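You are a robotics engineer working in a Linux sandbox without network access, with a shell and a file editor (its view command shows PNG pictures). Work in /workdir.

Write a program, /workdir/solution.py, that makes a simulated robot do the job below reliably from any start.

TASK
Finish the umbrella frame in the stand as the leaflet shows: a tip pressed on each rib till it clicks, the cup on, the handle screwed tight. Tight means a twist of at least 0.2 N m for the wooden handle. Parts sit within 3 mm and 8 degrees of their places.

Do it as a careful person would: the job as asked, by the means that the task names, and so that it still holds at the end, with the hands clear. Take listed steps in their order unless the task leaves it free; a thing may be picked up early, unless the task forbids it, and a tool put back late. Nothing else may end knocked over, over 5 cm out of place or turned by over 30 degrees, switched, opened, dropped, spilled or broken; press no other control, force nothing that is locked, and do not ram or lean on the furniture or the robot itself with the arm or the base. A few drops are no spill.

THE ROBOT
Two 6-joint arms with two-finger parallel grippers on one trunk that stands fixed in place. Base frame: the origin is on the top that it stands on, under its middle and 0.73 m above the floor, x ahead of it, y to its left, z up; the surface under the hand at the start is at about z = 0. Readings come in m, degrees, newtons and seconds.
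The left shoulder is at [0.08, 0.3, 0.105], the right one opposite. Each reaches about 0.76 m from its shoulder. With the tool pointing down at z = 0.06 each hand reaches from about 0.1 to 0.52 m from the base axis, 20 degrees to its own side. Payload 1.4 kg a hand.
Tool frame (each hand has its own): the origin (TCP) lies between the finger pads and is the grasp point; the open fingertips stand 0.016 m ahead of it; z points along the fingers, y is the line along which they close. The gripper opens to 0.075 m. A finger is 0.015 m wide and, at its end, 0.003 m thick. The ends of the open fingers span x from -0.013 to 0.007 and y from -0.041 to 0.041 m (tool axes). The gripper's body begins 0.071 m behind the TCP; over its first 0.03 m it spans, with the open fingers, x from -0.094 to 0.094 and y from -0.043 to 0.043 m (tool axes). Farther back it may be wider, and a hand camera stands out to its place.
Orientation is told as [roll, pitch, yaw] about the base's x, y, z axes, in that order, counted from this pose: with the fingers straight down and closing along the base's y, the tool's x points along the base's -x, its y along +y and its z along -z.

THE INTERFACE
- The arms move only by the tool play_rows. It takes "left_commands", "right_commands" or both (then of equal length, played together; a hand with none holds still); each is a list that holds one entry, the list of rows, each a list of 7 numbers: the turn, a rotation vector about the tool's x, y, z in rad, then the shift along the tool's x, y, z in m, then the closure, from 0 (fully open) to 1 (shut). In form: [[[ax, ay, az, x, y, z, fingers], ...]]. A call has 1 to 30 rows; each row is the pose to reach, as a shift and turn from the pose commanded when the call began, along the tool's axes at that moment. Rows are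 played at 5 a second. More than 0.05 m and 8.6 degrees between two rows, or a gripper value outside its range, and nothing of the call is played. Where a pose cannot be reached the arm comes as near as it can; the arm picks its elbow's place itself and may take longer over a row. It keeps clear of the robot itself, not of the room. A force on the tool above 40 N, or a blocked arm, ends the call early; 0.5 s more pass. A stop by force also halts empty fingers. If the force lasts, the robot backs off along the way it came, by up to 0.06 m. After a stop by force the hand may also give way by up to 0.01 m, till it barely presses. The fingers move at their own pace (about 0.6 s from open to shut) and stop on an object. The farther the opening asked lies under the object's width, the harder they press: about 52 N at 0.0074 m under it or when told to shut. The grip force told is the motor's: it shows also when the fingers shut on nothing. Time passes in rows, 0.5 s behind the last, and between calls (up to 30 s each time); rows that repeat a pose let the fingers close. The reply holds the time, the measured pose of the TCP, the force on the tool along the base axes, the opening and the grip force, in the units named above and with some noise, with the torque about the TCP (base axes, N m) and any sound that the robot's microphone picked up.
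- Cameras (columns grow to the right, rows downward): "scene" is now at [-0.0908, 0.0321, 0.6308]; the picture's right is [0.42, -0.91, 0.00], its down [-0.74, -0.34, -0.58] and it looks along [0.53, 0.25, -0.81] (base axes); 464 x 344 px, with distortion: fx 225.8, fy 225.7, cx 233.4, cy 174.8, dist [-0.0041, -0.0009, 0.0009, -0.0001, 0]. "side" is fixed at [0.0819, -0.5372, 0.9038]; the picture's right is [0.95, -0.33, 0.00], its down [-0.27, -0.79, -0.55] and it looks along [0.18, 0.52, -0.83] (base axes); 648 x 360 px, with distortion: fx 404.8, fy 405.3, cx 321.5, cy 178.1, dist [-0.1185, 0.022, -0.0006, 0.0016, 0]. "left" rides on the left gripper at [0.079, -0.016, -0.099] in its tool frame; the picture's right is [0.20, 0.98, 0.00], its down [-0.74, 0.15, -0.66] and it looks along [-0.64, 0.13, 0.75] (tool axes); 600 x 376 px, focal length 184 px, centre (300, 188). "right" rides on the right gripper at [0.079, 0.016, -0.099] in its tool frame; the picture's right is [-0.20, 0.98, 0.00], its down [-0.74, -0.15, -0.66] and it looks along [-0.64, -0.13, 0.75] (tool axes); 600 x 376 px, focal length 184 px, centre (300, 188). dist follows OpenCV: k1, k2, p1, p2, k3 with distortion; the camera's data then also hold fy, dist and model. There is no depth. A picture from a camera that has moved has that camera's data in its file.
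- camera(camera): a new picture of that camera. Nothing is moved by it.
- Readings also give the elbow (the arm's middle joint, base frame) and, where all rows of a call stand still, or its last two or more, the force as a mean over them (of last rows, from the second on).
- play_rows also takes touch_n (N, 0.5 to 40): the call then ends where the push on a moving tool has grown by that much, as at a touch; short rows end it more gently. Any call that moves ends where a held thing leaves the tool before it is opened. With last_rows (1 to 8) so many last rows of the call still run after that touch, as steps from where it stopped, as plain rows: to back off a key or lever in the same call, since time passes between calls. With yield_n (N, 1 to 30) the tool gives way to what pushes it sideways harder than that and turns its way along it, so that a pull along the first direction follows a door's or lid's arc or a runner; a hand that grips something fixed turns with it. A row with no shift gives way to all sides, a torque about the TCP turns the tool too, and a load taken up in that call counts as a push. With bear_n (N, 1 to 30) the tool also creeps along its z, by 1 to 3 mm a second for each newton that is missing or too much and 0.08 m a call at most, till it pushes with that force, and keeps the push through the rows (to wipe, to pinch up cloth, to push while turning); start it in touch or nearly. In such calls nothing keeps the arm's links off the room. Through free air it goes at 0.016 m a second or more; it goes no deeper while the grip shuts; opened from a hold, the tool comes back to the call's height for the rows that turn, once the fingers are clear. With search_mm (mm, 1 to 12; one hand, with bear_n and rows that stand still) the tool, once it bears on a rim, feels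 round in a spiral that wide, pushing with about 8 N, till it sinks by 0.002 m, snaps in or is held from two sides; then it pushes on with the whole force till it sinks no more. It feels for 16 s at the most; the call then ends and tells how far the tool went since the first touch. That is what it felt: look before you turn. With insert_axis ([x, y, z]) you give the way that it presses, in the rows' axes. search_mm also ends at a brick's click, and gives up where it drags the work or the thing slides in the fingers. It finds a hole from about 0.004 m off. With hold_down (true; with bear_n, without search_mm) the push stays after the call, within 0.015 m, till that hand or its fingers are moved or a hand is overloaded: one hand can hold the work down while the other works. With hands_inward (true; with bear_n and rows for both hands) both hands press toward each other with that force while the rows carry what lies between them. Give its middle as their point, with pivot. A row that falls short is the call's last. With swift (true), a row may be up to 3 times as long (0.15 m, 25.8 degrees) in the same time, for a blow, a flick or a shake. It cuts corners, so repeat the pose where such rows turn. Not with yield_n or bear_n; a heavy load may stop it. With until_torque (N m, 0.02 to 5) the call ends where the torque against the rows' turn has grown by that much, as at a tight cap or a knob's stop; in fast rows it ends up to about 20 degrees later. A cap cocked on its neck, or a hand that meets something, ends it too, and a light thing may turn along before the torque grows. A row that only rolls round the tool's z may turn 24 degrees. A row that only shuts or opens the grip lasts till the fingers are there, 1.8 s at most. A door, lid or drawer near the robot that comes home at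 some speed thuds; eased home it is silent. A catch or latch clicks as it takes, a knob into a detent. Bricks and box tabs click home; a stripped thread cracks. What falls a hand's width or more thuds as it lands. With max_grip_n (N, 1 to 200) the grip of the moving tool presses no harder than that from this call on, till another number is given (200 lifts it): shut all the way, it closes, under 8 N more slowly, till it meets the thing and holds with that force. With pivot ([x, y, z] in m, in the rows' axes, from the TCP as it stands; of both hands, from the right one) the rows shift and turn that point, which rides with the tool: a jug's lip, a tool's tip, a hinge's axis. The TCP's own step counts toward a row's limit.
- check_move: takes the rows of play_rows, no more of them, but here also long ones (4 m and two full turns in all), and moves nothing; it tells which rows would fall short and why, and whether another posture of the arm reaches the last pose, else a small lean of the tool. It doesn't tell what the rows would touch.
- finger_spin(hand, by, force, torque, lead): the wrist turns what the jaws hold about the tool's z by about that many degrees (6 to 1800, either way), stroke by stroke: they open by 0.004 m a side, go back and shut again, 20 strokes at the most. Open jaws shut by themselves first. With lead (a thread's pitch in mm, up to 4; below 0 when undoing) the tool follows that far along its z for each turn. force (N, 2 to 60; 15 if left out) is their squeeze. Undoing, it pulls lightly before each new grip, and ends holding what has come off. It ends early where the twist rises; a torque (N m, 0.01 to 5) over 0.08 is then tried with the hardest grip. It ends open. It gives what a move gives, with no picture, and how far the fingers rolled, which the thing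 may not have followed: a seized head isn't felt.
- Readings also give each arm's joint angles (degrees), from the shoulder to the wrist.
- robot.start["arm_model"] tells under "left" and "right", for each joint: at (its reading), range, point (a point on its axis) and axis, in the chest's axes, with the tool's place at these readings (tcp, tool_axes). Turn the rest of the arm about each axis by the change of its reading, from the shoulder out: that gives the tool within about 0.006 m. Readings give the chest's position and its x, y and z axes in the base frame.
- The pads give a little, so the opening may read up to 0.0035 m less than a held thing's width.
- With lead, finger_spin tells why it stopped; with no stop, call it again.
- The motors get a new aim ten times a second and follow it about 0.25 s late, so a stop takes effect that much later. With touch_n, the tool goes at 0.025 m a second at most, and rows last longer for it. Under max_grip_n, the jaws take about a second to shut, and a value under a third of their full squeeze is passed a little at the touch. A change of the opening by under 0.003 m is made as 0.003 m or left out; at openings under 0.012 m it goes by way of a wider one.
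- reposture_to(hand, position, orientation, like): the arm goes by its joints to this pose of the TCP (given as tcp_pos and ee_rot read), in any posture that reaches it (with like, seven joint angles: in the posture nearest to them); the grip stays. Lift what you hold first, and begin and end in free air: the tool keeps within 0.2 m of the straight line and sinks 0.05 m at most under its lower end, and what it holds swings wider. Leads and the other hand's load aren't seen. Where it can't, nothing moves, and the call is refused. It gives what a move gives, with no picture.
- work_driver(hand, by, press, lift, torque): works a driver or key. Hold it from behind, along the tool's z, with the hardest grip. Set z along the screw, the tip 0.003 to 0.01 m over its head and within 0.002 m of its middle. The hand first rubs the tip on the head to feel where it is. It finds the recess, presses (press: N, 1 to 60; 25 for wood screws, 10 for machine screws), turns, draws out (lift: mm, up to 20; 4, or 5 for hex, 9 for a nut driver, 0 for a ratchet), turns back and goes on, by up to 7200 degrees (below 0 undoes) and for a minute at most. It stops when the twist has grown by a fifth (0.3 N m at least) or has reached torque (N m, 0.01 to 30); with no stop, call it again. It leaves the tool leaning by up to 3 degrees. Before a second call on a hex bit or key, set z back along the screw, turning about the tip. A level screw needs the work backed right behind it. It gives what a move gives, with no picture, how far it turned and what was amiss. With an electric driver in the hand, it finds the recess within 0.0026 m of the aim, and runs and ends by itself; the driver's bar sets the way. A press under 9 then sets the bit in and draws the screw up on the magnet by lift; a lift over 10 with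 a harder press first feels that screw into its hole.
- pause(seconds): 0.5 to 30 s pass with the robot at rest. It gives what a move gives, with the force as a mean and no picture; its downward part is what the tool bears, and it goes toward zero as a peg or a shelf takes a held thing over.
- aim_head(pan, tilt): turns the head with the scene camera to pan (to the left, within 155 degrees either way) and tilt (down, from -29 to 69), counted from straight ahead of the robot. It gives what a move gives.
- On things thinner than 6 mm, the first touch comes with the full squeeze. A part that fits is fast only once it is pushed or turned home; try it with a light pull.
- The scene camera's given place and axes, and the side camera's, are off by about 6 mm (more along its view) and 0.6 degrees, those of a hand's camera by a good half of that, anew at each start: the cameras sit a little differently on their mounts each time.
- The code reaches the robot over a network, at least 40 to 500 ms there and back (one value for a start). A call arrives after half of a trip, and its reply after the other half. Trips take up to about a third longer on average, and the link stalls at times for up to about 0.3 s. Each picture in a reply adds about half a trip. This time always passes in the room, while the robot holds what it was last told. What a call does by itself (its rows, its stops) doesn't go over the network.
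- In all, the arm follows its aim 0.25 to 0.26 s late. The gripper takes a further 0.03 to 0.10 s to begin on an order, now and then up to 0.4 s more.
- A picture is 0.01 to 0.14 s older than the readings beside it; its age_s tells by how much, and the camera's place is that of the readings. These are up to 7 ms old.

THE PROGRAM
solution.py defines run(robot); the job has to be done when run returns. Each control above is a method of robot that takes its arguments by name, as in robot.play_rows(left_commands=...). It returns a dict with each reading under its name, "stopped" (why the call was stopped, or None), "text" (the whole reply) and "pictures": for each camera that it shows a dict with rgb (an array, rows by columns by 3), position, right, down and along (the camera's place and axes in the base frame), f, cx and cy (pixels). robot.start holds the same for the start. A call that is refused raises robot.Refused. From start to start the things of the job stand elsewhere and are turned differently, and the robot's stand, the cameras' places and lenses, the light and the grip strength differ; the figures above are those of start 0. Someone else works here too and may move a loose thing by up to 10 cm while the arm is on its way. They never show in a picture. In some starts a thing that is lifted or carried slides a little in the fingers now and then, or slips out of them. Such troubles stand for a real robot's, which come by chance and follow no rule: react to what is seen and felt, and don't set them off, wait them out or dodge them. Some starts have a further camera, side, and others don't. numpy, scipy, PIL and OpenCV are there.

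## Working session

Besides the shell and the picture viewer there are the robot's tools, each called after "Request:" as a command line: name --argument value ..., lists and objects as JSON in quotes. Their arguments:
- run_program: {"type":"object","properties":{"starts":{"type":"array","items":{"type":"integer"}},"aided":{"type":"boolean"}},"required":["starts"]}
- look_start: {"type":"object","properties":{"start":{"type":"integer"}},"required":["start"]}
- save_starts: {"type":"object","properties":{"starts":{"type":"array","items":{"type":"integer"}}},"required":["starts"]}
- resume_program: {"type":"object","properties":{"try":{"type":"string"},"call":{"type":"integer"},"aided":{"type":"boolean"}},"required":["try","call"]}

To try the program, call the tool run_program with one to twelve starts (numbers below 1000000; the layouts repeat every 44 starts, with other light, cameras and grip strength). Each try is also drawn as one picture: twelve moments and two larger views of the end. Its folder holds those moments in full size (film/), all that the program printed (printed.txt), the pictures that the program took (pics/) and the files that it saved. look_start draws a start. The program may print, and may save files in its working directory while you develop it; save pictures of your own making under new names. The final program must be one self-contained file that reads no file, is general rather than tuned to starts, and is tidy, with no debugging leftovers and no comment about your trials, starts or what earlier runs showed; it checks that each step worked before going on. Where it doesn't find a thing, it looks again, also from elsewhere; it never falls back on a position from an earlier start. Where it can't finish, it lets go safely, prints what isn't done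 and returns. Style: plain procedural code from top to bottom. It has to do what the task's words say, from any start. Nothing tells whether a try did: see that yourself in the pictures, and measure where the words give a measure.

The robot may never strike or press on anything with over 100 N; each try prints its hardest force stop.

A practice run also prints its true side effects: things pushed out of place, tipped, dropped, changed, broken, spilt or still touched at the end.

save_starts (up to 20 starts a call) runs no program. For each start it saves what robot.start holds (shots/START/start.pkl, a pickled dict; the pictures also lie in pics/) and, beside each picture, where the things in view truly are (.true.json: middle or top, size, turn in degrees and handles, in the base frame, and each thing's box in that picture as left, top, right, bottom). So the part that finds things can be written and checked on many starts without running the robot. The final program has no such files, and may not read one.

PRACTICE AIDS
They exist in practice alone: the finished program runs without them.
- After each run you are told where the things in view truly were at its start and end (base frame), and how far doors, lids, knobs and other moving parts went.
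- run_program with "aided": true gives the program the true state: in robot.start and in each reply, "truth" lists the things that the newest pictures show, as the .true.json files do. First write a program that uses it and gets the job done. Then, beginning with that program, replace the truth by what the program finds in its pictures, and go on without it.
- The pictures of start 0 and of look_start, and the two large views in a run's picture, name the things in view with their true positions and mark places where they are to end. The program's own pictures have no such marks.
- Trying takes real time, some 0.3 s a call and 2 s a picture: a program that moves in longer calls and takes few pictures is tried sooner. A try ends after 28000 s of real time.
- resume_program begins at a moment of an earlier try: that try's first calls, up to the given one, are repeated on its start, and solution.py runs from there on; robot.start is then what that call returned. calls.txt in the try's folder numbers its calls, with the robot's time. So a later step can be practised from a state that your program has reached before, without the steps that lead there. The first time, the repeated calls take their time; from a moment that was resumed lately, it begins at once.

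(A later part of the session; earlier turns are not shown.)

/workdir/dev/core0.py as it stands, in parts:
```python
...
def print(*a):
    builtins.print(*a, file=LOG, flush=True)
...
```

```bash
cd /workdir; sed -n 480,745p solution.py
```

```text
    """Poses along a straight line in the joints, no farther apart than step and turn."""
    n = 1
    while True:
        poses = [fk(side, qa + (qb - qa) * k / n) for k in range(n + 1)]
        worst = max(max(norm(b[0] - a[0]) / step, norm(rotvec(a[1].T @ b[1])) / turn) for a, b in zip(poses, poses[1:]))
        if worst < 1:
            return poses[1:]
        n = max(n + 1, math.ceil(n * worst))


def through(side, points, **pace):
    """Poses from the present command through these joint values."""
    points = [commanded(side), *np.clip(points, *LIMITS.T)]
    return [pose for qa, qb in zip(points, points[1:]) for pose in joint_line(side, qa, qb, **pace)]


def led(side, points):
    """The commands that take joints with friction through these values, which begin where they are."""
    return [q + friction_lag(side, q, np.tanh((qb - qa) / 0.002)) for qa, qb in zip(points, points[1:]) for q in (qa, qb)]


def find_way(side, start, goal, room, refused, margin, count):
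    """Joint values to pass through on a short way that keeps a margin from the room, or None.
    It tries the straight way unless that was refused, then ways by so many random poses at a time and by poses that the arm came by."""
    arm = ARM[side]
    opening = max(arm["opening"], LINK["reply"][side + "_grip_width"])
    ends = [(fk(side, q)[0], clearance(side, q, opening, room, arm["held"])) for q in (start, goal)]

    def free(q):
        p = fk(side, q)[0]
        need = min(margin, *(0.8 * gap - 0.002 + 0.15 * norm(p - end) for end, gap in ends))
        return clearance(side, q, opening, room, arm["held"]) >= need

    def open_between(qa, qb):
        n = 2 + int(norm((qb - qa) * weights) / 0.012)
        return all(free(qa + (qb - qa) * t) for t in RANDOM.permutation(np.arange(1, n) / n))

    weights = np.array([0.45, 0.4, 0.35, 0.25, 0.18, 0.13])
    nodes, verdicts = [start, goal], {(0, 1): False} if refused else {}
    for spread in (0, 0.15, 0.3, 0.5, 0.7):
        more = arm["trail"][-8:] + [PARKED] if spread == 0.3 else []
        for _ in range(count if spread else 0):
            q = start + (goal - start) * RANDOM.choice([0, 1, RANDOM.random()], p=[0.3, 0.3, 0.4])
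            more.append(q + spread * (RANDOM.normal(size=6) * [0.6, 0.6, 0.7, 0.8, 0.9, 1.3] + [0, -0.7, -0.3, 0, 0, 0]))
        nodes += [q for q in more if slack(q) > min(2 * DEG, slack(start), slack(goal)) and free(q)]
        cost = cdist(nodes * weights, nodes * weights) + 0.02
        for _ in range(2 * count):
            for edge, is_open in verdicts.items():
                if not is_open:
                    cost[edge] = cost[edge[::-1]] = 0
            length, before = dijkstra(cost, indices=0, return_predecessors=True)
            if not np.isfinite(length[1]):
                break
            way = [1]
            while way[0]:
                way.insert(0, before[way[0]])
            for edge in map(tuple, map(sorted, zip(way, way[1:]))):
                if edge not in verdicts:
                    verdicts[edge] = open_between(nodes[edge[0]], nodes[edge[1]])
                if not verdicts[edge]:
                    break
            else:
                return [nodes[i] for i in way[1:]]
    return None


def back_out(side):
    """Draws a hand straight up or back where it stands in touch with something."""
    def room_at(q):
        return clearance(side, q, LINK["reply"][side + "_grip_width"], obstacles(), ARM[side]["held"]) if slack(q) > -5 * DEG else -1.0

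    p, R = tool(side)
    for way, far in itertools.product((UP, unit(UP - R[:, 2]), -R[:, 2]), (0.025, 0.045)) if room_at(joints_now(side)) < -0.001 else ():
        if room_at(joints_for(side, p + way * far, R)) > 0.003:
            slide(side, p + way * far, R, step=0.008)
            break


def travel(side, goal, opening=None, then=(), make_room=True):
    """Takes the arm to these joint values, clear of everything, if it can go on from there; tells whether it arrived."""
    if any(q is None for q in (goal, *then)):
        return False
    arm, other = ARM[side], OTHER[side]
    opening = arm["opening"] if opening is None else opening
    near_base = norm((fk(side, goal)[0] - arm_base(other))[:2]) < 0.17
    blocked = min(apart(arm_balls(side, q, opening), arm_balls(other, joints_now(other), ARM[other]["opening"])) for q in (goal, *then)) < 0.03
    back_out(side)
    anchor(side)
    if opening < arm["opening"] - 0.005:
        grip(side, opening)
    for attempt in range(4):
        if (near_base or blocked or attempt == 1) and make_room:
            park(other, TURNED_AWAY if near_base else PARKED)
        start, room, before, verdict = joints_now(side), obstacles(arm=other), arm["opening"], None
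        arm["opening"] = opening
        way = next(filter(None, (find_way(side, start, goal, room, attempt > 1, *effort) for effort in EFFORTS)), None)
        if way:
            poses = through(side, led(side, [start] + way))
            verdict = reachable(side, poses, [fk(side, q) for q in (goal, *then)])
            if verdict:
                arm["trail"] += [start] + way
                return play(side, poses + poses[-1:])
        arm["opening"] = before
        if verdict is None and (attempt or not make_room or is_parked(other)):
            break
    return False


def slide(side, p, R, step=0.012):
    """Takes the tool along a straight line."""
    p0, R0 = tool(side)
    turn = rotvec(R @ R0.T)
    n = math.ceil(max(norm(p - p0) / step, norm(turn) / (5 * DEG), 1))
    line = [joints_for(side, p0 + (p - p0) * k / n, rot(turn * k / n) @ R0) for k in range(n + 1)]
    if any(q is None for q in line):
        return False
    points = led(side, line)[1::2]
    return play(side, through(side, points + points[-1:]))


def settle(side, p, R, tolerance, tries=5, above=UP):
    """Comes down on a pose again and again, as the joints stick, and learns from each miss how far they trail."""
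    goal, higher = joints_for(side, p, R), joints_for(side, p + above * 0.007, R)
    if goal is None or higher is None:
        return False
    ways = np.where(goal - higher < -1e-4, -1.0, 1.0)
    run_up = goal - higher + ways * 0.6 * DEG
    anchor(side)
    for _ in range(tries):
        back, aim = led(side, [joints_now(side), goal - run_up])[1], goal + friction_lag(side, goal, ways)
        if not play(side, through(side, [back, back] + [aim - share * run_up for share in (1, 0.6, 0.35, 0.2, 0.1, 0.04, 0.01, 0)], step=0.03)):
            return False
        short, miss = ways * (goal - joints_now(side)), tool(side)[0] - p
        ARM[side]["drag"] = np.clip(ARM[side]["drag"] + 0.45 * short * [ways > 0, ways < 0], -0.8 * DEG, 0.8 * DEG)
        if norm(miss[:2]) < tolerance and abs(miss[2]) < 0.002:
            break
    return True


def creep(side, shift, step=0.003):
    """Goes on by a small shift, keeping the lead that the command has over the joints."""
    p, R = tool(side)
    n = max(math.ceil(norm(shift) / step), 1)
    line = [joints_for(side, p + shift * k / n, R) for k in range(n + 1)]
    if any(q is None for q in line):
        return False
    points = [commanded(side) + q - line[0] for q in line[1:]]
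    return play(side, through(side, points + points[-1:]))


def ease_off(side):
    play(side, through(side, [joints_now(side)] * 2))


def grip(side, opening, **options):
    """Opens or shuts the fingers where they are; tells how wide they end."""
    ARM[side]["opening"] = opening
    play(side, [ARM[side]["command"]] * 3, **options)
    return LINK["reply"][side + "_grip_width"]


def is_parked(side):
    return min(norm(posture - joints_now(side)) for posture in (PARKED, TURNED_AWAY)) < 0.1


def park(side, posture=PARKED):
    """Takes an arm out to its own side, high above the table."""
    return norm(posture - joints_now(side)) < 0.1 or travel(side, posture, make_room=False)


# ---------------------------------------------------------------- pictures and edges

STEPS = np.arange(-10, 10.01, 0.5)
# Straight edges of the open left hand in its tool frame, from one end to the other.
FINGER_EDGES = np.array([
    [7.4, -39.5, 10.7, 7.5, -43.5, -10.9], [7.1, -44.9, -16.0, 7.2, -60.4, -52.7], [7.4, -61.3, -55.0, 7.6, -61.5, -61.0],
    [4.8, -60.7, -62.8, -38.0, -61.0, -62.6], [-14.8, -37.5, 7.6, -68.7, -42.0, -40.5], [7.2, 39.9, 9.5, 7.5, 43.6, -13.3],
    [7.5, 45.1, -18.1, 7.1, 57.2, -45.7], [6.1, 60.3, -51.7, 6.5, 60.0, -68.0], [-23.7, 40.1, 1.1, -60.8, 45.3, -27.5],
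    [-5.1, -28.6, -68.6, -5.7, -0.6, -68.5], [5.4, 5.8, -63.3, 5.9, 14.8, -63.5], [3.2, 60.4, -69.9, -17.4, 57.7, -69.6]]) / 1000


def make_view(picture):
    """A picture with its camera: place p, axes R, focal lengths f and centre c."""
    u, _, vt = np.linalg.svd(np.array([picture["right"], picture["down"], picture["along"]], float).T)
    return dict(rgb=cv2.GaussianBlur(np.asarray(picture["rgb"], np.float32), (0, 0), 0.6), size=np.shape(picture["rgb"])[:2],
                p=np.array(picture["position"], float), R=u @ vt, f=np.array([picture["f"], picture.get("fy", picture["f"])], float),
                c=np.array([picture["cx"] - 0.5, picture["cy"] - 0.5]), dist=np.array(picture.get("dist", np.zeros(5)), float))


def project(view, points):
    X = (np.asarray(points, float) - view["p"]) @ view["R"]
    n = X[..., :2] / np.maximum(X[..., 2:], 1e-3)
    if view["dist"].any():
        k1, k2, p1, p2, k3 = view["dist"]
        x, y = n[..., 0], n[..., 1]
        r2 = np.minimum(x * x + y * y, 2.5)
        g = 1 + r2 * (k1 + r2 * (k2 + r2 * k3))
        n = np.stack([x * g + 2 * p1 * x * y + p2 * (r2 + 2 * x * x), y * g + p1 * (r2 + 2 * y * y) + 2 * p2 * x * y], -1)
    return n * view["f"] + view["c"]


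def ray(view, uv):
    n = (np.asarray(uv, float).reshape(-1, 2) - view["c"]) / view["f"]
    if view["dist"].any():
        n = cv2.undistortPoints(n[:, None], np.eye(3), view["dist"])[:, 0]
    d = np.c_[n, np.ones(len(n))] @ view["R"].T
    return (d / np.linalg.norm(d, axis=1, keepdims=True)).reshape(np.shape(uv)[:-1] + (3,))


def on_level(view, uv, z):
    d = ray(view, uv)
    return view["p"] + d * ((z - view["p"][2]) / np.minimum(d[..., 2:], -1e-3))


def sample(image, uv):
    flat = np.clip(uv, -1e4, 1e4).astype(np.float32).reshape(-1, 2)
    rows = np.pad(flat, ((0, 256 - len(flat) % 256), (0, 0))).reshape(-1, 256, 2)
    values = cv2.remap(image, rows, None, cv2.INTER_LINEAR, borderMode=cv2.BORDER_REPLICATE)
    return values.reshape((-1,) + image.shape[2:])[:len(flat)].reshape(np.shape(uv)[:-1] + image.shape[2:])


def inside(view, uv, margin=3):
    h, w = view["size"]
    return (uv[..., 0] > margin) & (uv[..., 0] < w - 1 - margin) & (uv[..., 1] > margin) & (uv[..., 1] < h - 1 - margin)


def moved(view, shift, turn=np.zeros(3)):
    return dict(view, p=view["p"] + shift, R=rot(turn) @ view["R"])


def normals(view, sites):
    """Where sites (point, tangent, half width) lie in the picture, and their normals there."""
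    uv = project(view, sites[:, :3])
    t = project(view, sites[:, :3] + sites[:, 3:6] * 1e-4) - uv
    t /= np.linalg.norm(t, axis=1, keepdims=True) + 1e-12
    return uv, np.c_[-t[:, 1], t[:, 0]]


def measure(view, sites, sigma):
    """Finds the edge, or for a site with a width the dark line, next to each site: pixels, normals and weights."""
    uv, n = normals(view, sites)
    along = np.c_[n[:, 1], -n[:, 0]][:, None] * 0.7
    grid = uv[:, None] + STEPS[None, :, None] * n[:, None]
    profile = sum(sample(view["rgb"], grid + k * along) for k in (-1, 0, 1)) / 3
    response = np.zeros(profile.shape[:2])
    response[:, 1:-1] = np.sqrt(((profile[:, 2:] - profile[:, :-2]) ** 2).mean(2))
    for i in np.nonzero(sites[:, 6])[0]:
        w = int(np.clip(round(2 * sites[i, 6] * view["f"][0] / norm(sites[i, :3] - view["p"]) + 2), 3, 8))
        grey = profile[i].mean(1)
        left, right = grey[:-2 * w] - grey[w:-w], grey[2 * w:] - grey[w:-w]
        response[i] = np.pad(0.3 * (np.maximum(np.minimum(left, right), 0) + np.maximum((left + right) / 2, 0)), w)
    peak = np.pad((response[:, 1:-1] >= response[:, 2:]) & (response[:, 1:-1] > response[:, :-2]), ((0, 0), (1, 1)))
    strength = response / (response + 6)
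    score = peak * strength * np.exp(-0.5 * (STEPS / sigma) ** 2)
    i, k = np.arange(len(sites)), np.clip(score.argmax(1), 1, len(STEPS) - 2)
    a, b, c = response[i, k - 1], response[i, k], response[i, k + 1]
    offset = STEPS[k] + 0.25 * np.clip((a - c) / np.minimum(a - 2 * b + c, -1e-6), -1, 1)
    return uv + offset[:, None] * n, n, strength[i, k] ** 2 * (score[i, k] > 0.01) * inside(view, uv)


def edge_directions(view):
    """For each pixel, the direction of its edge with the angle doubled, so that it doesn't matter which side is the brighter."""
    gx, gy = (cv2.Sobel(view["rgb"], cv2.CV_32F, *order, ksize=3) / 8 for order in ((1, 0), (0, 1)))
    twice = np.dstack([(gx * gx - gy * gy).mean(2), (2 * gx * gy).mean(2)])
    return cv2.GaussianBlur(twice / ((gx * gx + gy * gy).mean(2) + 16)[..., None], (0, 0), 1.2)
```

```bash
cd /workdir; python3 - <<'E'
import ast,re,collections
src=open('solution.py').read(); t=ast.parse(src)
names=collections.Counter(n.id for n in ast.walk(t) if isinstance(n,ast.Name) and isinstance(n.ctx,ast.Load))
for n in t.body:
    if isinstance(n,ast.FunctionDef) and not names[n.name]: print('unused func',n.name)
    if isinstance(n,ast.Assign):
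        for x in ast.walk(n.targets[0]):
            if isinstance(x,ast.Name) and not names[x.id]: print('unused const',x.id)
    if isinstance(n,(ast.Import,ast.ImportFrom)):
        for a in n.names:
            if not names[a.asname or a.name]: print('unused import',a.name)
import builtins
top={n.name for n in t.body if isinstance(n,ast.FunctionDef)}
for n in t.body:
    if isinstance(n,ast.Assign): top|={x.id for x in ast.walk(n.targets[0]) if isinstance(x,ast.Name)}
    if isinstance(n,(ast.Import,ast.ImportFrom)): top|={a.asname or a.name for a in n.names}
for f in t.body:
    if isinstance(f,ast.FunctionDef):
        st={x.id for x in ast.walk(f) if isinstance(x,ast.Name) and isinstance(x.ctx,ast.Store)}|{a.arg for x in ast.walk(f) if isinstance(x,ast.arguments) for a in x.args+x.kwonlyargs+([x.vararg] if x.vararg else [])+([x.kwarg] if x.kwarg else [])}|{x.name for x in ast.walk(f) if isinstance(x,(ast.FunctionDef,ast.ExceptHandler)) and x is not f and x.name}
        ld={x.id for x in ast.walk(f) if isinstance(x,ast.Name) and isinstance(x.ctx,ast.Load)}
        u=[s for s in st-ld if s!='_']
        if u: print(f.name,'unused locals',u)
        un=[s for s in ld-st-top if not hasattr(builtins,s)]
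        if un: print(f.name,'UNDEFINED',un)
        sh=[s for s in st&top]
        if sh: print(f.name,'shadows',sh)
c=collections.Counter(n.name for n in t.body if isinstance(n,ast.FunctionDef)); print([k for k,v in c.items() if v>1])
print([l for l in src.split('\n') if '#' in l and not l.startswith('# ---')])
print([l.strip() for l in src.split('\n') if 'print(' in l])
E
```

```text
solid shadows ['normals']
find_way shadows ['gap']
fit_to_fingers unused locals ['eye']
track shadows ['fit']
refine shadows ['fit']
tip_on_ring unused locals ['scores']
grasp_with shadows ['rise']
watch_poses shadows ['rise']
set_down unused locals ['merit']
stroke_plans shadows ['run']
mount unused locals ['attempt']
[]
['LINK = {}   # the robot and its last readings', 'ARM = {}    # for each side: commanded pose, opening, calibration, camera mount, what it holds', 'WORLD = {}  # the stand, wall, leaflet, boards and loose parts, as last seen', '# The stand, about the middle of its foot.', '# The parts are turned bodies. Heights count along the axis from the end that goes onto the frame.', '# profile: (height, radius) in mm; rims: height, radius and the way the end faces; fill: balls (height, radius) that fill it;', '# grip: height and width where the fingers take it; mouth: where its hole begins.', '# On the frame, a part that is lower than caught has its rib or the stud in the hole, and at seat it is home.', '# Margins and numbers of random poses with which a way is sought, one after the other.', '# Straight edges of the open left hand in its tool frame, from one end to the other.', '        shade = 0.25 if view["camera"] in SIGN else 0.0  # a hand darkens the cup that it looks at', "# Turn of the jaws from square across a part, and the share of its grip's height at which they take it.",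 '# The usual hold comes first; the last ones take it by its ends or by its shank, which serves only to lay it elsewhere.', '# Shift of the part on the pads, spare opening, clearance of the fingers and merit: from a roomy grasp to a tight one.', '# The forces with which a tip is pressed, each with that of a sway that frees it where it jams.', '# A tip that is more than this above its seat has not clicked.', "# The turns about the jaw's line and across it that a part may have made between the pads.", "# The torque readings include up to 0.15 N m of the joints' friction, so they have to show well over the 0.2 N m asked for."]
['print("Handle tightened; the twist read %.2f N m." % max(twists))', 'print("The robot refused a move:", refusal)', 'print("Not done: %s." % "; ".join(left_undone()) if left_undone() else "The frame is finished.")']
```

```bash
cd /workdir; cat src/65_pick.py src/80_screw.py; grep -n "def fit_to_fingers" -A22 src/40_see.py
```

```text
# ---------------------------------------------------------------- picking up and setting down

def still_held(side):
    """Whether the fingers hold anything; if not, the part counts as lost."""
    if ARM[side]["held"] and LINK["reply"][side + "_grip_width"] < 0.003:
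        log("   LOST", side, mm(tool(side)[0]))  #dbg
        ARM[side]["held"], WORLD["lost"] = None, tool(side)[0]
        calibrate(side)
    return ARM[side]["held"] is not None


def look_again(side, part, reach, level=None):
    """A part's place across the line of sight, or on a known level, as the hand that is to take it sees it; None if it isn't there."""
    view = look(side)
    axes = turn_onto(UP, middle_of(part) - view["p"])
    across = level_grid((-reach, -reach), (reach * 1.01, reach * 1.01), 0.001).reshape(-1, 3) @ axes.T
    found, scores = track([view], [part], across, (0.002, 0.002, 0.02, 0.1))
    sight, clear = unit(grip_point(found) - view["p"]), scores[0] > 0.08 and shows(view, found) > 0.2
    beyond = sight @ (grip_point(found) - grip_point(part)) if level is None or sight[2] > -0.5 else (grip_point(found)[2] - level) / sight[2]
    found["base"] = found["base"] - beyond * sight
    log("      again", show(found), np.round(scores, 2), "moved", mm(grip_point(found) - grip_point(part)))  #dbg
    return found if clear else None


def touch_down(side, height):
    """Lowers the tool to where it should touch, and on in steps that outweigh the joints' friction till it rests; then eases the push."""
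    step, push = 0.002 + 0.03 * norm(tool(side)[0] - arm_base(side)) ** 2, 0.0
    for down in (max(tool(side)[0][2] - height, 0.0) + 0.004, step, step, step):
        before = tool(side)[0][2]
        if not creep(side, -UP * down):
            return False
        sunk = before - tool(side)[0][2]
        push += down - sunk
        log("      touch", mm(down), mm(sunk), LINK["reply"][side + "_wrist_force"])  #dbg
        if sunk < 0.25 * down or tool(side)[0][2] < height - 0.012:
            break
    return creep(side, UP * 0.85 * max(push, 0.001))


def come_down(side, p, R, back, floor=None):
    """Lowers the tool onto a place; where it is to touch the table with its origin at a floor height, that corrects the arm's offsets."""
    if not (slide(side, p + back * 0.024, R) and settle(side, p + back * 0.012, R, 0.001, 4, back)):
        return False
    if floor is None or back[2] < 1:
        if not creep(side, p - tool(side)[0]):
            return False
    if floor is not None:
        if not touch_down(side, p[2]):
            return False
        log("      come down", True, mm(tool(side)[0] - [*p[:2], floor]), LINK["reply"][side + "_wrist_force"])  #dbg
        if tool(side)[0][2] - floor < 0.008:
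            ARM[side]["cal"][8] -= tool(side)[0][2] - floor
    return True


def close_on(pick):
    """Brings the fingers round a part, checks by a picture that it is between the pads, and shuts them; returns what they hold.
    A hold that is well off the planned one serves only to lay the part elsewhere."""
    side, R, offset = pick["side"], pick["R"], pick["p"] - grip_point(pick["part"])
    floor = pick["p"][2] if pick["touches"] else None
    level = grip_point(pick["part"])[2] if pick["touches"] or on_ring(pick["part"]) else None
    for view in filter(None, [look_at_stand(side)]) if on_ring(pick["part"]) else ():
        learn_from(view)
    part, drift = look_again(side, pick["part"], 0.01), np.zeros(3)
    for allowed in (0.0025, 0.003, 0.0075):
        aim = part and grip_point(part) + offset - drift
        part = part and come_down(side, aim, R, pick["back"], floor) and look_again(side, part, 0.006, level)
        if not part:
            break
        miss, drift = (tool(side)[0] - offset - grip_point(part)) @ R, 0.8 * (tool(side)[0] - aim) * [1, 1, 0]
        log("      between: miss", mm(miss))  #dbg
        off = max(math.hypot(miss[0], miss[2]), abs(miss[1])) / (1 if part["kind"] == "tip" else 1.5)
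        if off < allowed:
            pick["rough"] |= off > 0.0045
            held = dict(squared(in_tool(part, *tool(side))), trust=0.3 if is_standing(part) else 0.2)
            return held if grip(side, 0.0, max_grip_n=20 if part["kind"] == "cup" else 200) > 0.004 else None
        slide(side, tool(side)[0] + pick["back"] * 0.018, R)
    return None


def turned(held, turn):
    """A part turned about where it is gripped."""
    axis = rot(turn) @ held["axis"]
    return dict(held, axis=axis, base=grip_point(held) - axis * SHAPES[held["kind"]]["grip"][0])


def centred(held):
    return dict(held, base=held["base"] - JAW * grip_point(held))


def squared(held):
    """A part as the shut pads set it: in their middle and square to them, or for a tip on its round end only a little more so."""
    skew = math.asin(held["axis"][1])
    if abs(skew) > 64 * DEG:
        return held
    return centred(turned(held, unit(np.cross(JAW, held["axis"])) * skew * (0.3 if held["kind"] == "tip" else 0.9)))


def reach_for(pick):
    """Brings the open hand over a part, if it can go on down from there; tells whether it arrived."""
    log("PICK", show(pick["part"]), pick["side"], "merit %.2f direct %.2f" % (pick["merit"], direct_merit(pick)), "skew", pick["skew"], "lean", round(lean_of(in_tool(pick["part"], pick["p"], pick["R"])) / DEG), "open", mm(pick["opening"]), "back", pick["back"][2] == 1)  #dbg
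    start, low = (joints_for(pick["side"], pick["p"] + pick["back"] * far, pick["R"]) for far in (APPROACH, 0))
    arrived = travel(pick["side"], start, pick["opening"], [low])
    if not arrived:
        WORLD["failed"].append(pick)
    return arrived


def pick_up(pick):
    """Takes the part under the hand and lifts it; tells whether the hand then holds it."""
    side, arm = pick["side"], ARM[pick["side"]]
    arm["held"], arm["picked"] = close_on(pick), pick
    if arm["held"]:
        WORLD["parts"] = [part for part in WORLD["parts"] if part is not pick["part"]]
    elif arm["opening"] == 0:
        grip(side, pick["opening"])
    p, R = tool(side)
    if p[2] < pick["p"][2] + 0.01:
        slide(side, p + UP * 0.014, R)
    slide(side, pick["p"] + pick["back"] * APPROACH, R)
    calibrate(side)
    if not still_held(side):
        WORLD["failed"].append(pick)
    return still_held(side)


def set_down(side):
    """Lays the held part on a free spot of the table, or else where it came from, and lets go; tells whether the hand is then empty."""
    arm, pick = ARM[side], ARM[side]["picked"]
    for merit, p, R in set_downs(side, arm["held"], pick["R"])[:8] + [(0.0, pick["p"], pick["R"])]:
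        log("   SET DOWN", side, round(merit, 2), mm(p))  #dbg
        if travel(side, joints_for(side, p + UP * APPROACH, R), then=[joints_for(side, p, R)]) and still_held(side):
            slide(side, p + UP * 0.012, R)
            touch_down(side, p[2])
            if still_held(side):
                WORLD["parts"].append(dict(in_world(arm["held"], p, R), score=0.7))
                arm["held"] = None
                grip(side, min(WIDEST, LINK["reply"][side + "_grip_width"] + 0.012))
                slide(side, p + UP * APPROACH, R)
        if not still_held(side):
            return True
    return False


def nudge(part):
    """Pushes a part that the fingers can't get round a little way into the open; tells whether that was done."""
    for push in pushes(part):
        side, R, first, last, back = (push[key] for key in ("side", "R", "first", "last", "back"))
        log("NUDGE", show(part), side, round(push["merit"], 2), mm(last - first), back)  #dbg
        if travel(side, joints_for(side, first + back * APPROACH, R), 0.0, [joints_for(side, p, R) for p in (first, last)]):
            come_down(side, first - UP * 0.002, R, back, first[2] - 0.002)
            if norm(tool(side)[0] - first) < 0.012 and slide(side, last, R, step=0.005):
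                part["base"] = part["base"] + 0.8 * (last - first)
            slide(side, first + UP * 0.002, R)
            slide(side, first + back * APPROACH, R)
            calibrate(side)
            return True
    return False


# ---------------------------------------------------------------- screwing the handle tight

# The torque readings include up to 0.15 N m of the joints' friction, so they have to show well over the 0.2 N m asked for.
TIGHT, TIGHT_ENOUGH = 0.46, 0.36


def round_handle(side, lean, yaws):
    """Joint values that keep the pads on either side of the handle under these headings of the hand."""
    axis = tool_axes(0, lean)[2]
    held = dict(kind="handle", axis=axis, base=PAD_POINT / 2 - axis * SHAPES["handle"]["grip"][0])
    return [joints_for(side, *over(held, "stud", yaw, SHAPES["handle"]["seat"] + 0.004)) for yaw in yaws]


def stroke_plans():
    """Arm, lean and first and last heading for turning the handle, the best first: a long stroke with a steep hand."""
    room, plans = obstacles("stud"), []
    for side, lean in itertools.product(SIGN, np.radians([30, 35, 40, 45, 55, 65, 75])):
        yaws = yaw_of(WORLD["stand"] - arm_base(side)) + np.radians(np.arange(50, -51, -5))
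        free = [comfort(side, q, WIDEST, room) > 0.2 for q in round_handle(side, lean, yaws)]
        runs = [[yaw for yaw, _ in run] for is_free, run in itertools.groupby(zip(yaws, free), lambda pair: pair[1]) if is_free]
        plans += [(run[0] - run[-1] - 1.5 * lean, side, lean, run[0], run[-1]) for run in runs if len(run) > 6]
    return [plan[1:] for plan in sorted(plans, reverse=True)]


def swing(side, lean, start, end, **options):
    """Swings the hand round the handle from one heading to another; tells whether it got there."""
    points = led(side, round_handle(side, lean, np.linspace(start, end, 2 + int(abs(end - start) / (7 * DEG)))))[1::2]
    return play(side, through(side, points + points[-1:]), **options)


def stroke(side, lean, start, end):
    """Turns the handle clockwise, in small steps once it resists; tells the greatest twist that was felt, or None for empty fingers."""
    if grip(side, 0.0, max_grip_n=30) < 0.02:
        return None
    yaw = end if swing(side, lean, start, end, until_torque=0.15) else end + angle_between(tool(side)[1][:, 1], heading(end + math.pi / 2))
    twist = LINK["reply"][side + "_moment"][2]
    log("   stroke", round((start - yaw) / DEG), twist, LINK["reply"][side + "_grip_width"], truth("handle", UP))  #dbg
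    while yaw > end + 3 * DEG and twist < TIGHT and swing(side, lean, yaw, yaw - 3 * DEG, max_grip_n=200):
        yaw, twist = yaw - 3 * DEG, max(twist, LINK["reply"][side + "_moment"][2])
        log("      step", LINK["reply"][side + "_moment"], truth("handle", UP))  #dbg
    ease_off(side)
    grip(side, 0.056)
    anchor(side)
    swing(side, lean, yaw, start)
    return twist


def screw_tight():
    """Screws the handle down stroke by stroke; tells whether it is tight."""
    for side, lean, start, end in stroke_plans()[:6]:
        log("SCREW", side, round(lean / DEG), round(start / DEG), round(end / DEG))  #dbg
        middle = (start + end) / 2
        sweep = round_handle(side, lean, (middle, start, middle, end))
        p, R = true_pose(side, sweep[0])
        away = p - 0.04 * heading(middle) - UP * 0.005
        if not (park(OTHER[side]) and slack(joints_for(side, away, R)) > 0 and travel(side, joints_for(side, away, R), WIDEST, sweep)):
            continue
        twists = []
        if slide(side, p, R) and swing(side, lean, middle, start):
            while len(twists) * (start - end) < 7 * 2 * math.pi and not is_tight(twists):
                twist = stroke(side, lean, start, end)
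                if twist is None:
                    break
                twists.append(twist)
        grip(side, WIDEST)
        swing(side, lean, start, middle)
        slide(side, away, R)
        view = look_at_stand(side)
        if is_tight(twists) and (not view or sits(view, "handle", "stud")[0] < 0.0025):
            print("Handle tightened; the twist read %.2f N m." % max(twists))
            return True
    return False


def is_tight(twists):
    """Whether the last stroke reached the full twist, or the last two enough of it before the pads slipped."""
    return bool(twists) and twists[-1] >= TIGHT or len(twists) > 1 and min(twists[-2:]) >= TIGHT_ENOUGH
185:def fit_to_fingers(view, side):
186-    """Places a hand's camera, given in the tool frame, by the edges of the open fingers."""
187-    sites = np.vstack([line_sites(a, b, 8) for a, b in FINGER_EDGES.reshape(-1, 2, 3) * [1, SIGN[side], 1]])
188-    directions, n = cv2.GaussianBlur(edge_directions(view), (0, 0), 2.0), normals(view, sites)[1]
189-    shifts = np.array(list(itertools.product(np.arange(-0.014, 0.0141, 0.0014), repeat=3)))
190-    met = sample(directions, project(view, sites[:, :3] - shifts[:, None]))
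191-    scores = (met * doubled(n)).sum((1, 2))
192-    fits = [fit_view(moved(view, shifts[i]), view, lambda eye: sites, (0.004, 0.006), (4, 3, 2, 1.5, 1)) for i in np.argsort(-scores)[:3]]
193-    return max(fits, key=lambda f: f[1])
194-
195-
196-@functools.cache
197-def skin(kind):
198-    """Points and normals all over a part that stands at the origin: along its profile, then round its axis."""
199-    profile = np.array(SHAPES[kind]["profile"]) / 1000
200-    corners, rows = np.vstack([profile[0] * [1, 0], profile, profile[-1] * [1, 0]]), []
201-    for a, b in zip(corners, corners[1:]):
202-        (dh, dr), n = unit(b - a), 2 + int(16 * norm(b - a) / SHAPES[kind]["height"])
203-        rows += [[(r, 0, h), (dh, 0, -dr)] for h, r in np.linspace(a, b, n)]
204-    return np.stack([(np.array(rows) @ rz(a).T).reshape(-1, 6) for a in np.linspace(0, 2 * math.pi, 49)], 1)
205-
206-
207-def outline(eye, part):
```

```bash
cd /workdir; cat src/70_fit.py; sed -n 110,250p src/60_plan.py
```

```text
# ---------------------------------------------------------------- putting parts on the frame

# The forces with which a tip is pressed, each with that of a sway that frees it where it jams.
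PRESSES = ((18, 0), (20, 3), (25, 4), (30, 5))
# A tip that is more than this above its seat has not clicked.
PROUD = 0.002
# The turns about the jaw's line and across it that a part may have made between the pads.
PIVOTS = [(0, 0)] + [(s * a, 0) for a in (8, 16, 24, 32, 42, 52, 64, 76, 88) for s in (-1, 1)] + [(0, a) for a in (-20, -10, 10, 20)]


def watch(side, target, elsewhere=False):
    """Brings this arm's camera to where it sees what the other hand brings onto a rib or the stud."""
    points = top_of(target) + np.outer((0.005, 0.009, 0.013, 0.017), UP)
    options = [(merit, q, norm(true_pose(side, q)[0] - tool(side)[0])) for merit, q in watch_poses(side, target, points)]
    options = [(merit, q, far) for merit, q, far in options if far > 0.05 or not elsewhere]
    log("   watch", side, [round(float(o[0]), 2) for o in options[:3]], len(options))  #dbg
    return any(far < 0.001 or travel(side, q, WIDEST, make_room=False) for merit, q, far in options[:4])


def measure_held(side, target, afresh):
    """Measures with both hands' cameras, against the stand, where the held part is; tells whether both saw it.
    Its axis is renewed only afresh or where it has clearly turned, and changed the less the more it is trusted."""
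    (own, other), held = look_from_both(side), ARM[side]["held"]
    if not other:
        return False
    for view in filter(None, (own, other) if afresh else ()):
        learn_from(view)
    own = own or look(side)
    p, R = own["tool"]
    hand = {side: (p, R, LINK["reply"][side + "_grip_width"])}
    views = [dict(view, target=target, hands=view["hands"] | hand) for view in (own, other)]
    poses = [in_world(turned(centred(held), (JAW * a + np.cross(JAW, held["axis"]) * b) * DEG), p, R) for a, b in PIVOTS]
    shifts = level_grid((-0.007, -0.007), (0.0071, 0.0071), 0.001).reshape(-1, 3)[:, [0, 2, 1]] @ R.T
    tilt = 0.025 if held["trust"] > 0.25 else 0.1
    part, scores = track(views, poses, shifts, (0.004, 0.004, tilt, tilt), held["trust"])
    log("   held", mm(part["base"] - top_of(target)), part["axis"], np.round(scores, 2), "in tool", mm(grip_point(in_tool(part, *tool(side)))), round(lean_of(in_tool(part, *tool(side))) / DEG), "| true", truth_error(part))  #dbg
    if scores[0] < 0.06 or scores[1] < 0.12:
        return False
    seen, entry = in_tool(part, *tool(side)), SHAPES[part["kind"]]["mouth"] + 0.003
    axis = (seen if afresh or angle_between(seen["axis"], held["axis"]) > 13 * DEG else held)["axis"]
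    held.update(axis=axis, base=point_of(seen, entry) - entry * axis)
    return True


def hover(side):
    """Brings the held part over one of its open places; returns that place and the hand's heading, or None."""
    held = ARM[side]["held"]
    options = [(min(merit, 0.7) + 0.1 * merit + 0.5 * hardness(target), target, yaw) for target in open_targets(held["kind"])
               for merit, yaw in installs(side, held, target)[:3]]
    for merit, target, yaw in sorted(options, key=lambda option: -option[0])[:5]:
        top = top_of(target)[2]
        high, low = (joints_for(side, *over(held, target, yaw, z)) for z in (top + APPROACH, SHAPES[held["kind"]]["seat"]))
        log("   hover", side, target, round(merit, 2), "yaw", round(yaw / DEG), "lean", round(lean_of(held) / DEG), np.round(np.degrees(high)))  #dbg
        arrived = travel(side, high, then=[low]) and slide(side, *over(held, target, yaw, top + HOVER), step=0.006)
        if not still_held(side):
            break
        if arrived:
            return target, yaw
    return None


def line_up(side, target, yaw):
    """Sets the held part upright just over its place, as the cameras confirm; tells whether that worked."""
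    held, afresh = ARM[side]["held"], True
    shape = SHAPES[held["kind"]]
    for attempt in range(8):
        if not measure_held(side, target, afresh):
            afresh = True
            if attempt > 4 or not still_held(side) or not watch(OTHER[side], target, elsewhere=attempt > 0):
                return False
            continue
        part, top = in_world(held, *tool(side)), top_of(target)
        miss, upright = point_of(part, shape["mouth"]) - top, part["axis"][2] > math.cos(3 * DEG)
        if norm(miss[:2]) < 0.0006 + 0.0001 * attempt and 0 < miss[2] < 0.008 and upright:
            return True
        p, R = over(held, target, yaw, top[2] + 0.0045 - shape["mouth"])
        seat = joints_for(side, *over(held, target, yaw, shape["seat"]))
        if angle_between(part["axis"], UP) > 35 * DEG or comfort(side, seat, 0.0, obstacles(target)) < -0.1:
            return False
        if not ((upright or slide(side, p + UP * 0.012, R)) and settle(side, p, R, 0.0005)):
            return False
        afresh = part["axis"][2] < math.cos(10 * DEG)
    return False


def height_of(side):
    return in_world(ARM[side]["held"], *tool(side))["base"][2]


def bear_down(side, line, force, sway=0.0):
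    """Pushes the held part with a force down the vertical through a tool pose, swaying it to all sides with another.
    The push leans a little toward the stand's middle, so that the stand doesn't rock."""
    held, (p, R) = ARM[side]["held"], line
    q = joints_for(side, np.r_[p[:2], tool(side)[0][2]], R)
    aside = [sway * heading(k * math.pi / 6) for k in range(14 if sway else 0)] + [0 * UP] * 3
    inward = 0.08 * force * unit((WORLD["stand"] - p) * [1, 1, 0])
    points = [bearing(side, q, grip_point(held), push + inward - force * UP) for push in aside]
    if force > 10 and not is_parked(OTHER[side]) and not reachable(side, through(side, points)):
        ease_off(side)
        park(OTHER[side])
    play(side, through(side, points, step=0.02, turn=5 * DEG))
    part = in_world(held, *tool(side))  #dbg
    log("      bear", force, sway, mm(part["base"] - [*(p + R @ held["base"])[:2], 0]), LINK["reply"].get(side + "_mean force"), LINK["reply"][side + "_grip_width"], "| true", truth_error(part))  #dbg


def rise(side):
    p, R = tool(side)
    slide(side, p + UP * 0.028, R, step=0.008)


def height_on(side, target):
    """How high the cameras see the held part on its rib or the stud: infinite if it is beside that, None if they don't see it."""
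    if not (still_held(side) and measure_held(side, target, False)):
        return None
    part = in_world(ARM[side]["held"], *tool(side))
    shape = SHAPES[part["kind"]]
    beside = norm((point_of(part, shape["mouth"] + 0.002) - top_of(target))[:2]) > 0.0022 or part["base"][2] < shape["seat"] - 0.003
    return math.inf if beside else part["base"][2]


def slip_on(side, target, yaw):
    """Lowers the held part over the end of its rib or the stud; tells whether it has caught."""
    kind = ARM[side]["held"]["kind"]
    for attempt in range(4):
        if not line_up(side, target, yaw):
            return False
        line, aim = tool(side), height_of(side)
        while aim > SHAPES[kind]["caught"] - 0.008 and height_of(side) - aim < 0.005 and creep(side, -UP * 0.006):
            aim -= 0.006
        for force in (4, 8) if kind == "tip" else ():
            bear_down(side, line, force)
        if (height_on(side, target) or math.inf) < SHAPES[kind]["caught"]:
            return True
        log("   NOT CAUGHT")  #dbg
        ease_off(side)
        rise(side)
        if not still_held(side):
            break
        ARM[side]["held"]["trust"] /= 3
        if attempt:
            watch(OTHER[side], target, elsewhere=True)
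    return False


def press(side, target, steps):
    """Presses the held tip down its rib with these forces and sways till it clicks or is seen to be home; tells whether it kept to the rib."""
    line, LINK["heard"] = tool(side), ""
    for force, sway in steps:
        bear_down(side, line, force, sway)
        astray = norm((tool(side)[0] - line[0])[:2]) > 0.009
        ease_off(side)
        if "snap" in LINK["heard"] or "click" in LINK["heard"]:
            break
        height = height_on(side, target)
        if height == math.inf or astray and not height:
            return False
        if not still_held(side) or height and height < SHAPES["tip"]["seat"] + PROUD:
            break
    return True


def sits(view, kind, target):
    """How far above its seat a view shows a part on the frame, and how clearly."""
    view, shifts = dict(view, target=target), np.outer(np.arange(-0.002, 0.014, 0.001), UP)
    part, scores = track([view], [seated(kind, target)], shifts, (0.0004, 0.003, 0.02, 0.02))
    log("   sits", view["camera"], kind, target, mm(part["base"] - seated(kind, target)["base"]), np.round(scores, 2), round(covers(view, part), 2), "| true", truth_error(part))  #dbg
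    return part["base"][2] - SHAPES[kind]["seat"], scores[0] * covers(view, part)


def release(side, kind, target):
    """Lets go of a part on the frame and looks at it; tells how far above its seat it is, or None if it isn't there.
    One that has left the fingers by itself has to show more clearly."""
    need = 0.2 if ARM[side]["held"] else 0.28
    ease_off(side)
    ARM[side]["held"] = None
    grip(side, SHAPES[kind]["grip"][1] + 0.018)
    rise(side)
    for attempt in range(3):
        if attempt:
            watch(OTHER[side], target, elsewhere=True)
        fits = [sits(view, kind, target) for view in look_from_both(side)[::-1] if view]
        if fits and np.mean([clear for _, clear in fits]) > need:
            return next(height for height, clear in fits if clear > need)
    return None


def regrip(target, height):
    """Takes hold from above of a tip that stands on its rib at this height; returns the hand that has it, or None."""
    options = [(min(merit, 0.7) - 0.4 * lean + 0.1 * RANDOM.random(), side, usual_hold("tip", lean), yaw) for side in SIGN
               for lean in np.radians([28, 40, 55, 75]) for merit, yaw in installs(side, usual_hold("tip", lean), target)[:2]]
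    for merit, side, held, yaw in sorted(options, key=lambda option: -option[0])[:6]:
        log("   REGRIP", side, target, round(merit, 2), "yaw", round(yaw / DEG), "lean", round(lean_of(held) / DEG), mm(height))  #dbg
        high, low = (joints_for(side, *over(held, target, yaw, z)) for z in (RIB_TOP + APPROACH, SHAPES["tip"]["seat"]))
        if not (travel(side, high, 0.03, [low]) and slide(side, *over(held, target, yaw, height + 0.024)) and watch(OTHER[side], target)):
            continue
        for view in filter(None, look_from_both(side)):
            learn_from(view)
        if settle(side, *over(held, target, yaw, height), 0.001) and grip(side, 0.0, max_grip_n=200) > 0.004:
            tip = dict(kind="tip", base=top_of(target) + UP * (height - RIB_TOP), axis=UP)
            ARM[side]["held"] = dict(in_tool(tip, *tool(side)), trust=0.3)
            return side
        grip(side, 0.03)
        rise(side)
    return None


def put_on(side, target, yaw):
    """Slips the held part onto its place and presses a tip down; tells whether it is on there or has left the hand."""
    held = ARM[side]["held"]
    steps = PRESSES[:2 if lean_of(held) > 60 * DEG else None]
    for _ in range(3):
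        if not (still_held(side) and slip_on(side, target, yaw)):
            break
        if held["kind"] != "tip" or press(side, target, steps):
            return True
        rise(side)
        held["trust"] /= 3
    return not still_held(side)


def fit(side, target, yaw):
    """Puts the held part on the frame and lets go, and presses a tip again if it stands proud; tells whether the part is there."""
    kind = ARM[side]["held"]["kind"]
    if not put_on(side, target, yaw):
        return False
    for attempt in range(4):
        height = release(side, kind, target)
        if height is None:
            WORLD["tipped"].discard(target)
            WORLD["lost"] = top_of(target)
            return False
        WORLD.pop("lost", None)
        if kind != "tip":
            WORLD["on stud"].append(kind)
            return True
        WORLD["tipped"].add(target)
        if height < PROUD:
            return True
        side = attempt < 3 and regrip(target, SHAPES["tip"]["seat"] + height)
        if not side:
            break
        press(side, target, PRESSES)
    WORLD["proud"].append(target)
    return True
    step = round(lean_of(held) / (10 * DEG))
    key = (side, held["kind"], step, target, len(WORLD["tipped"]))
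    if key not in WORLD["installs"]:
        WORLD["installs"][key] = max([0.0] + [merit for merit, _ in installs(side, usual_hold(held["kind"], step * 10 * DEG), target)])
    return WORLD["installs"][key]


def open_targets(kind):
    """Where a part may go next: the first four tips go on neighbouring ribs."""
    if kind != "tip":
        return ["stud"]
    done = WORLD["tipped"]
    return [k for k in range(8) if k not in done and (not 0 < len(done) < 4 or {(k - 1) % 8, (k + 1) % 8} & done)]


def hardness(target):
    """How hard it would be to put the tips that lie on the table onto a rib; they are held from the side."""
    held = usual_hold("tip", 80 * DEG)
    ease = [install_merit("left" if part["base"][1] > -0.05 else "right", held, target) for part in WORLD["parts"]
            if part["kind"] == "tip" and not is_standing(part) and target != "stud"]
    return 1 - float(np.minimum(ease, 1).mean()) if ease else 0.0


def direct_merit(pick):
    """How good a pick is for taking its part straight to the frame; 0 where that can't be done."""
    held = in_tool(pick["part"], pick["p"], pick["R"])
    if pick["rough"] or abs(pick["skew"]) > 20:
        return 0.0
    return pick["merit"] * min(1.0, max(install_merit(pick["side"], held, target) for target in open_targets(held["kind"])))


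def unlike(options, most):
    """The first so many options, leaving out those that hold the tool much as an earlier one does."""
    kept = []
    for option in options:
        if len(kept) < most and all(other["side"] != option["side"] or norm(rotvec(other["R"].T @ option["R"])) > 14 * DEG for other in kept):
            kept.append(option)
    return kept


def best_picks(parts):
    """The best picks among these parts: first those that lead straight to the frame, and standing parts before lying ones."""
    def rank(pick):
        return -pick["value"] * (1 + 3 * is_standing(pick["part"])) * min(1.0, pick["part"]["score"] / 0.4) ** 4

    found = []
    for part in parts:
        for holds in (HOLDS[:1], HOLDS[1:]):
            options = [dict(pick, value=max(direct_merit(pick), 0.2 * pick["merit"])) for pick in picks(part, holds)]
            found += options
            if any(pick["value"] > 0.5 for pick in options):
                break
    return unlike(sorted(found, key=rank), 12)


def push_ways(part, floor, room):
    """The shifts that would take a part along what it lies on toward open ground, each with how open it ends."""
    ways = []
    for way, far in itertools.product(map(heading, np.arange(18) * math.pi / 9), (0.02, 0.035, 0.06)):
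        course = middle_of(part) * [1, 1, 0] + np.outer(np.linspace(0.012, far, 4), way) + UP * (floor + 0.005)
        if gap(np.c_[course, np.full(4, 0.002)], room) > 0:
            above = np.array([[*course[-1, :2], 0.06, 0.0]])
            reach = min(norm(course[-1] - arm_base(side)) for side in SIGN)
            openness = min(gap(above, room), apart(above, BODY)) / 0.06 - 0.3 * (support_under(course[-1], 0.03) > floor)
            ways.append((openness + 10 * far - 4 * abs(reach - 0.33) + 0.2 * RANDOM.random(), way * far))
    return ways


def push_with(part, R, at, shift, room):
    """How shut fingers with these axes can get behind a part and take it along by a shift, or None; at puts their end on its place."""
    balls, fingers = part_balls(part), fingers_at(0 * UP, R, 0.0)
    first = next(p for p in at - np.outer(np.arange(0.008, 0.2, 0.003), unit(shift)) if apart(fingers + np.r_[p, 0], balls) > 0.004)
    for back in (UP, unit(0.3 * UP - R[:, 2]), unit(0.5 * UP - unit(shift))):
        stops = [first + shift, first + shift / 2, first, first + back * 0.015, first + back * APPROACH]
        if apart(fingers + np.r_[stops[3], 0], balls) > 0.003 and all(gap(fingers + np.r_[p, 0], room) > 0.001 for p in stops):
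            return dict(R=R, last=stops[0], first=first, back=back, stops=stops[::2])
    return None


def pushes(part):
    """Ways to push a part into the open with the shut fingers, the best first."""
    room, floor, found = obstacles(part), float(support_under(part_balls(part)[:, :3]).min()), []
    ways = push_ways(part, floor, room)
    for yaw, lean, spin in itertools.product(np.radians(np.arange(0, 360, 10)), (0, 0.4, 0.7, 1.0, 1.15), np.arange(4) * math.pi / 2):
        R = tool_axes(yaw, lean) @ rz(spin)
        lowest = min(fingers_at(0 * UP, R, 0.0), key=lambda ball: ball[2] - ball[3])
        at = middle_of(part) * [1, 1, 0] - lowest[:3] + UP * (floor + lowest[3] + 0.002)
        sides = [side for side in SIGN if slack(joints_for(side, at, R)) > 0]
        for openness, shift in ways if sides else ():
            push = push_with(part, R, at, shift, room)
            for side in sides if push else ():
                merit = min(comfort(side, joints_for(side, p, R), 0.0, room, fingers=False) for p in push["stops"])
                if merit > -0.15:
                    found.append(dict(push, side=side, merit=openness + min(0.5 * merit, 5 * merit - 1) - 0.3 * lean - 10 * norm(push["first"] - at)))
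    return unlike(sorted(found, key=lambda push: -push["merit"]), 20)


def set_downs(side, held, picked):
    """Tool poses that lay the held part on a free spot of the table about as it was picked, with their merits, the best first."""
    axis, room, found = picked @ held["axis"], obstacles(), []
    top = axis if axis[2] > 0.75 else unit(np.cross(axis, picked[:, 1] if abs(held["axis"][1]) < 0.9 else np.cross(UP, axis)))
    level = turn_onto(top * np.sign(top[2]), UP) @ picked
    for tried in range(900):
        if tried == 600 and found:
            break
        spot = np.array([RANDOM.uniform(0.12, 0.55), RANDOM.uniform(-0.42, 0.42), 0.0])
        R = rz(RANDOM.uniform(0, 2 * math.pi)) @ (level if tried < 600 else picked)
        if support_under(spot, 0.055) == 0 and gap(np.array([[*spot[:2], 0.06, 0.05]]), room) > 0:
            p = spot - R @ middle_of(held) + UP * resting(held["kind"], R @ held["axis"], spot[None])[0]
            merit = min(comfort(side, joints_for(side, p + UP * z, R), 0.05, room, fingers=False) for z in (0.005, APPROACH))
            if merit > 0.2:
                found.append((merit - 0.5 * norm(spot - tool(side)[0]), p, R))
    found = sorted(found, key=lambda f: -f[0])[:40]
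    return sorted(((0.1 * merit + max([0.0, *map(direct_merit, picks(in_world(held, p, R)))]), p, R) for merit, p, R in found), key=lambda f: -f[0])


def watch_merit(side, q, target, points):
    """How well this arm's camera would see points of what the other hand holds, across that hand's own view."""
    view = dict(view_from(side, q, joints_now(OTHER[side])), target=target)
    eye, (p, R) = view["p"], tool(OTHER[side])
    cross = norm(np.cross(unit((points[0] - eye) * [1, 1, 0]), unit((points[0] - p - R @ ARM[OTHER[side]]["mount"][0]) * [1, 1, 0])))
    stand = visible(view, stand_sites(eye - WORLD["stand"])[::4, :3] + WORLD["stand"] + unit(eye - WORLD["stand"]) * 0.02).mean()
    return visible(view, points).mean() ** 2 * min(1.0, stand / 0.6) ** 2 * (0.3 + 0.7 * cross) * 0.16 / max(norm(points[0] - eye), 0.16)


def watch_poses(side, target, points):
    """Joint values from which an arm can watch these points and leaves the other room to press, with their merits, the best first."""
    other, here = OTHER[side], joints_now(side)
    solids, balls = obstacles(arm=other)
    pressing = [arm_balls(other, bearing(other, joints_now(other), 0 * UP, -force * UP), 0.0)[:HAND_BALLS + 2] for force in (0, 7, 14)]
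    room, found = (solids, np.vstack([balls, np.vstack(pressing) + [0, 0, -0.015, 0.008]])), []
    if ARM[side]["opening"] == WIDEST and clearance(side, here, WIDEST, room) > 0.01:
        found.append((1.2 * watch_merit(side, here, target, points), here))
    for bearing_to, far, rise, aside, lean in itertools.product(np.radians(np.arange(0, 360, 20)), (0.15, 0.19, 0.24), (0.2, 0.5),
                                                                (-0.6, 0, 0.6), (0.55, 0.85)):
        R = tool_axes(bearing_to + aside, lean)
        eye = points[0] - far * (math.cos(rise) * heading(bearing_to) - math.sin(rise) * UP)
        q = joints_for(side, eye - R @ ARM[side]["mount"][0], R)
        if slack(q) > 5 * DEG and clearance(side, q, WIDEST, room) > 0.014:
            found.append((watch_merit(side, q, target, points), q))
    return sorted(found, key=lambda f: -f[0])
```

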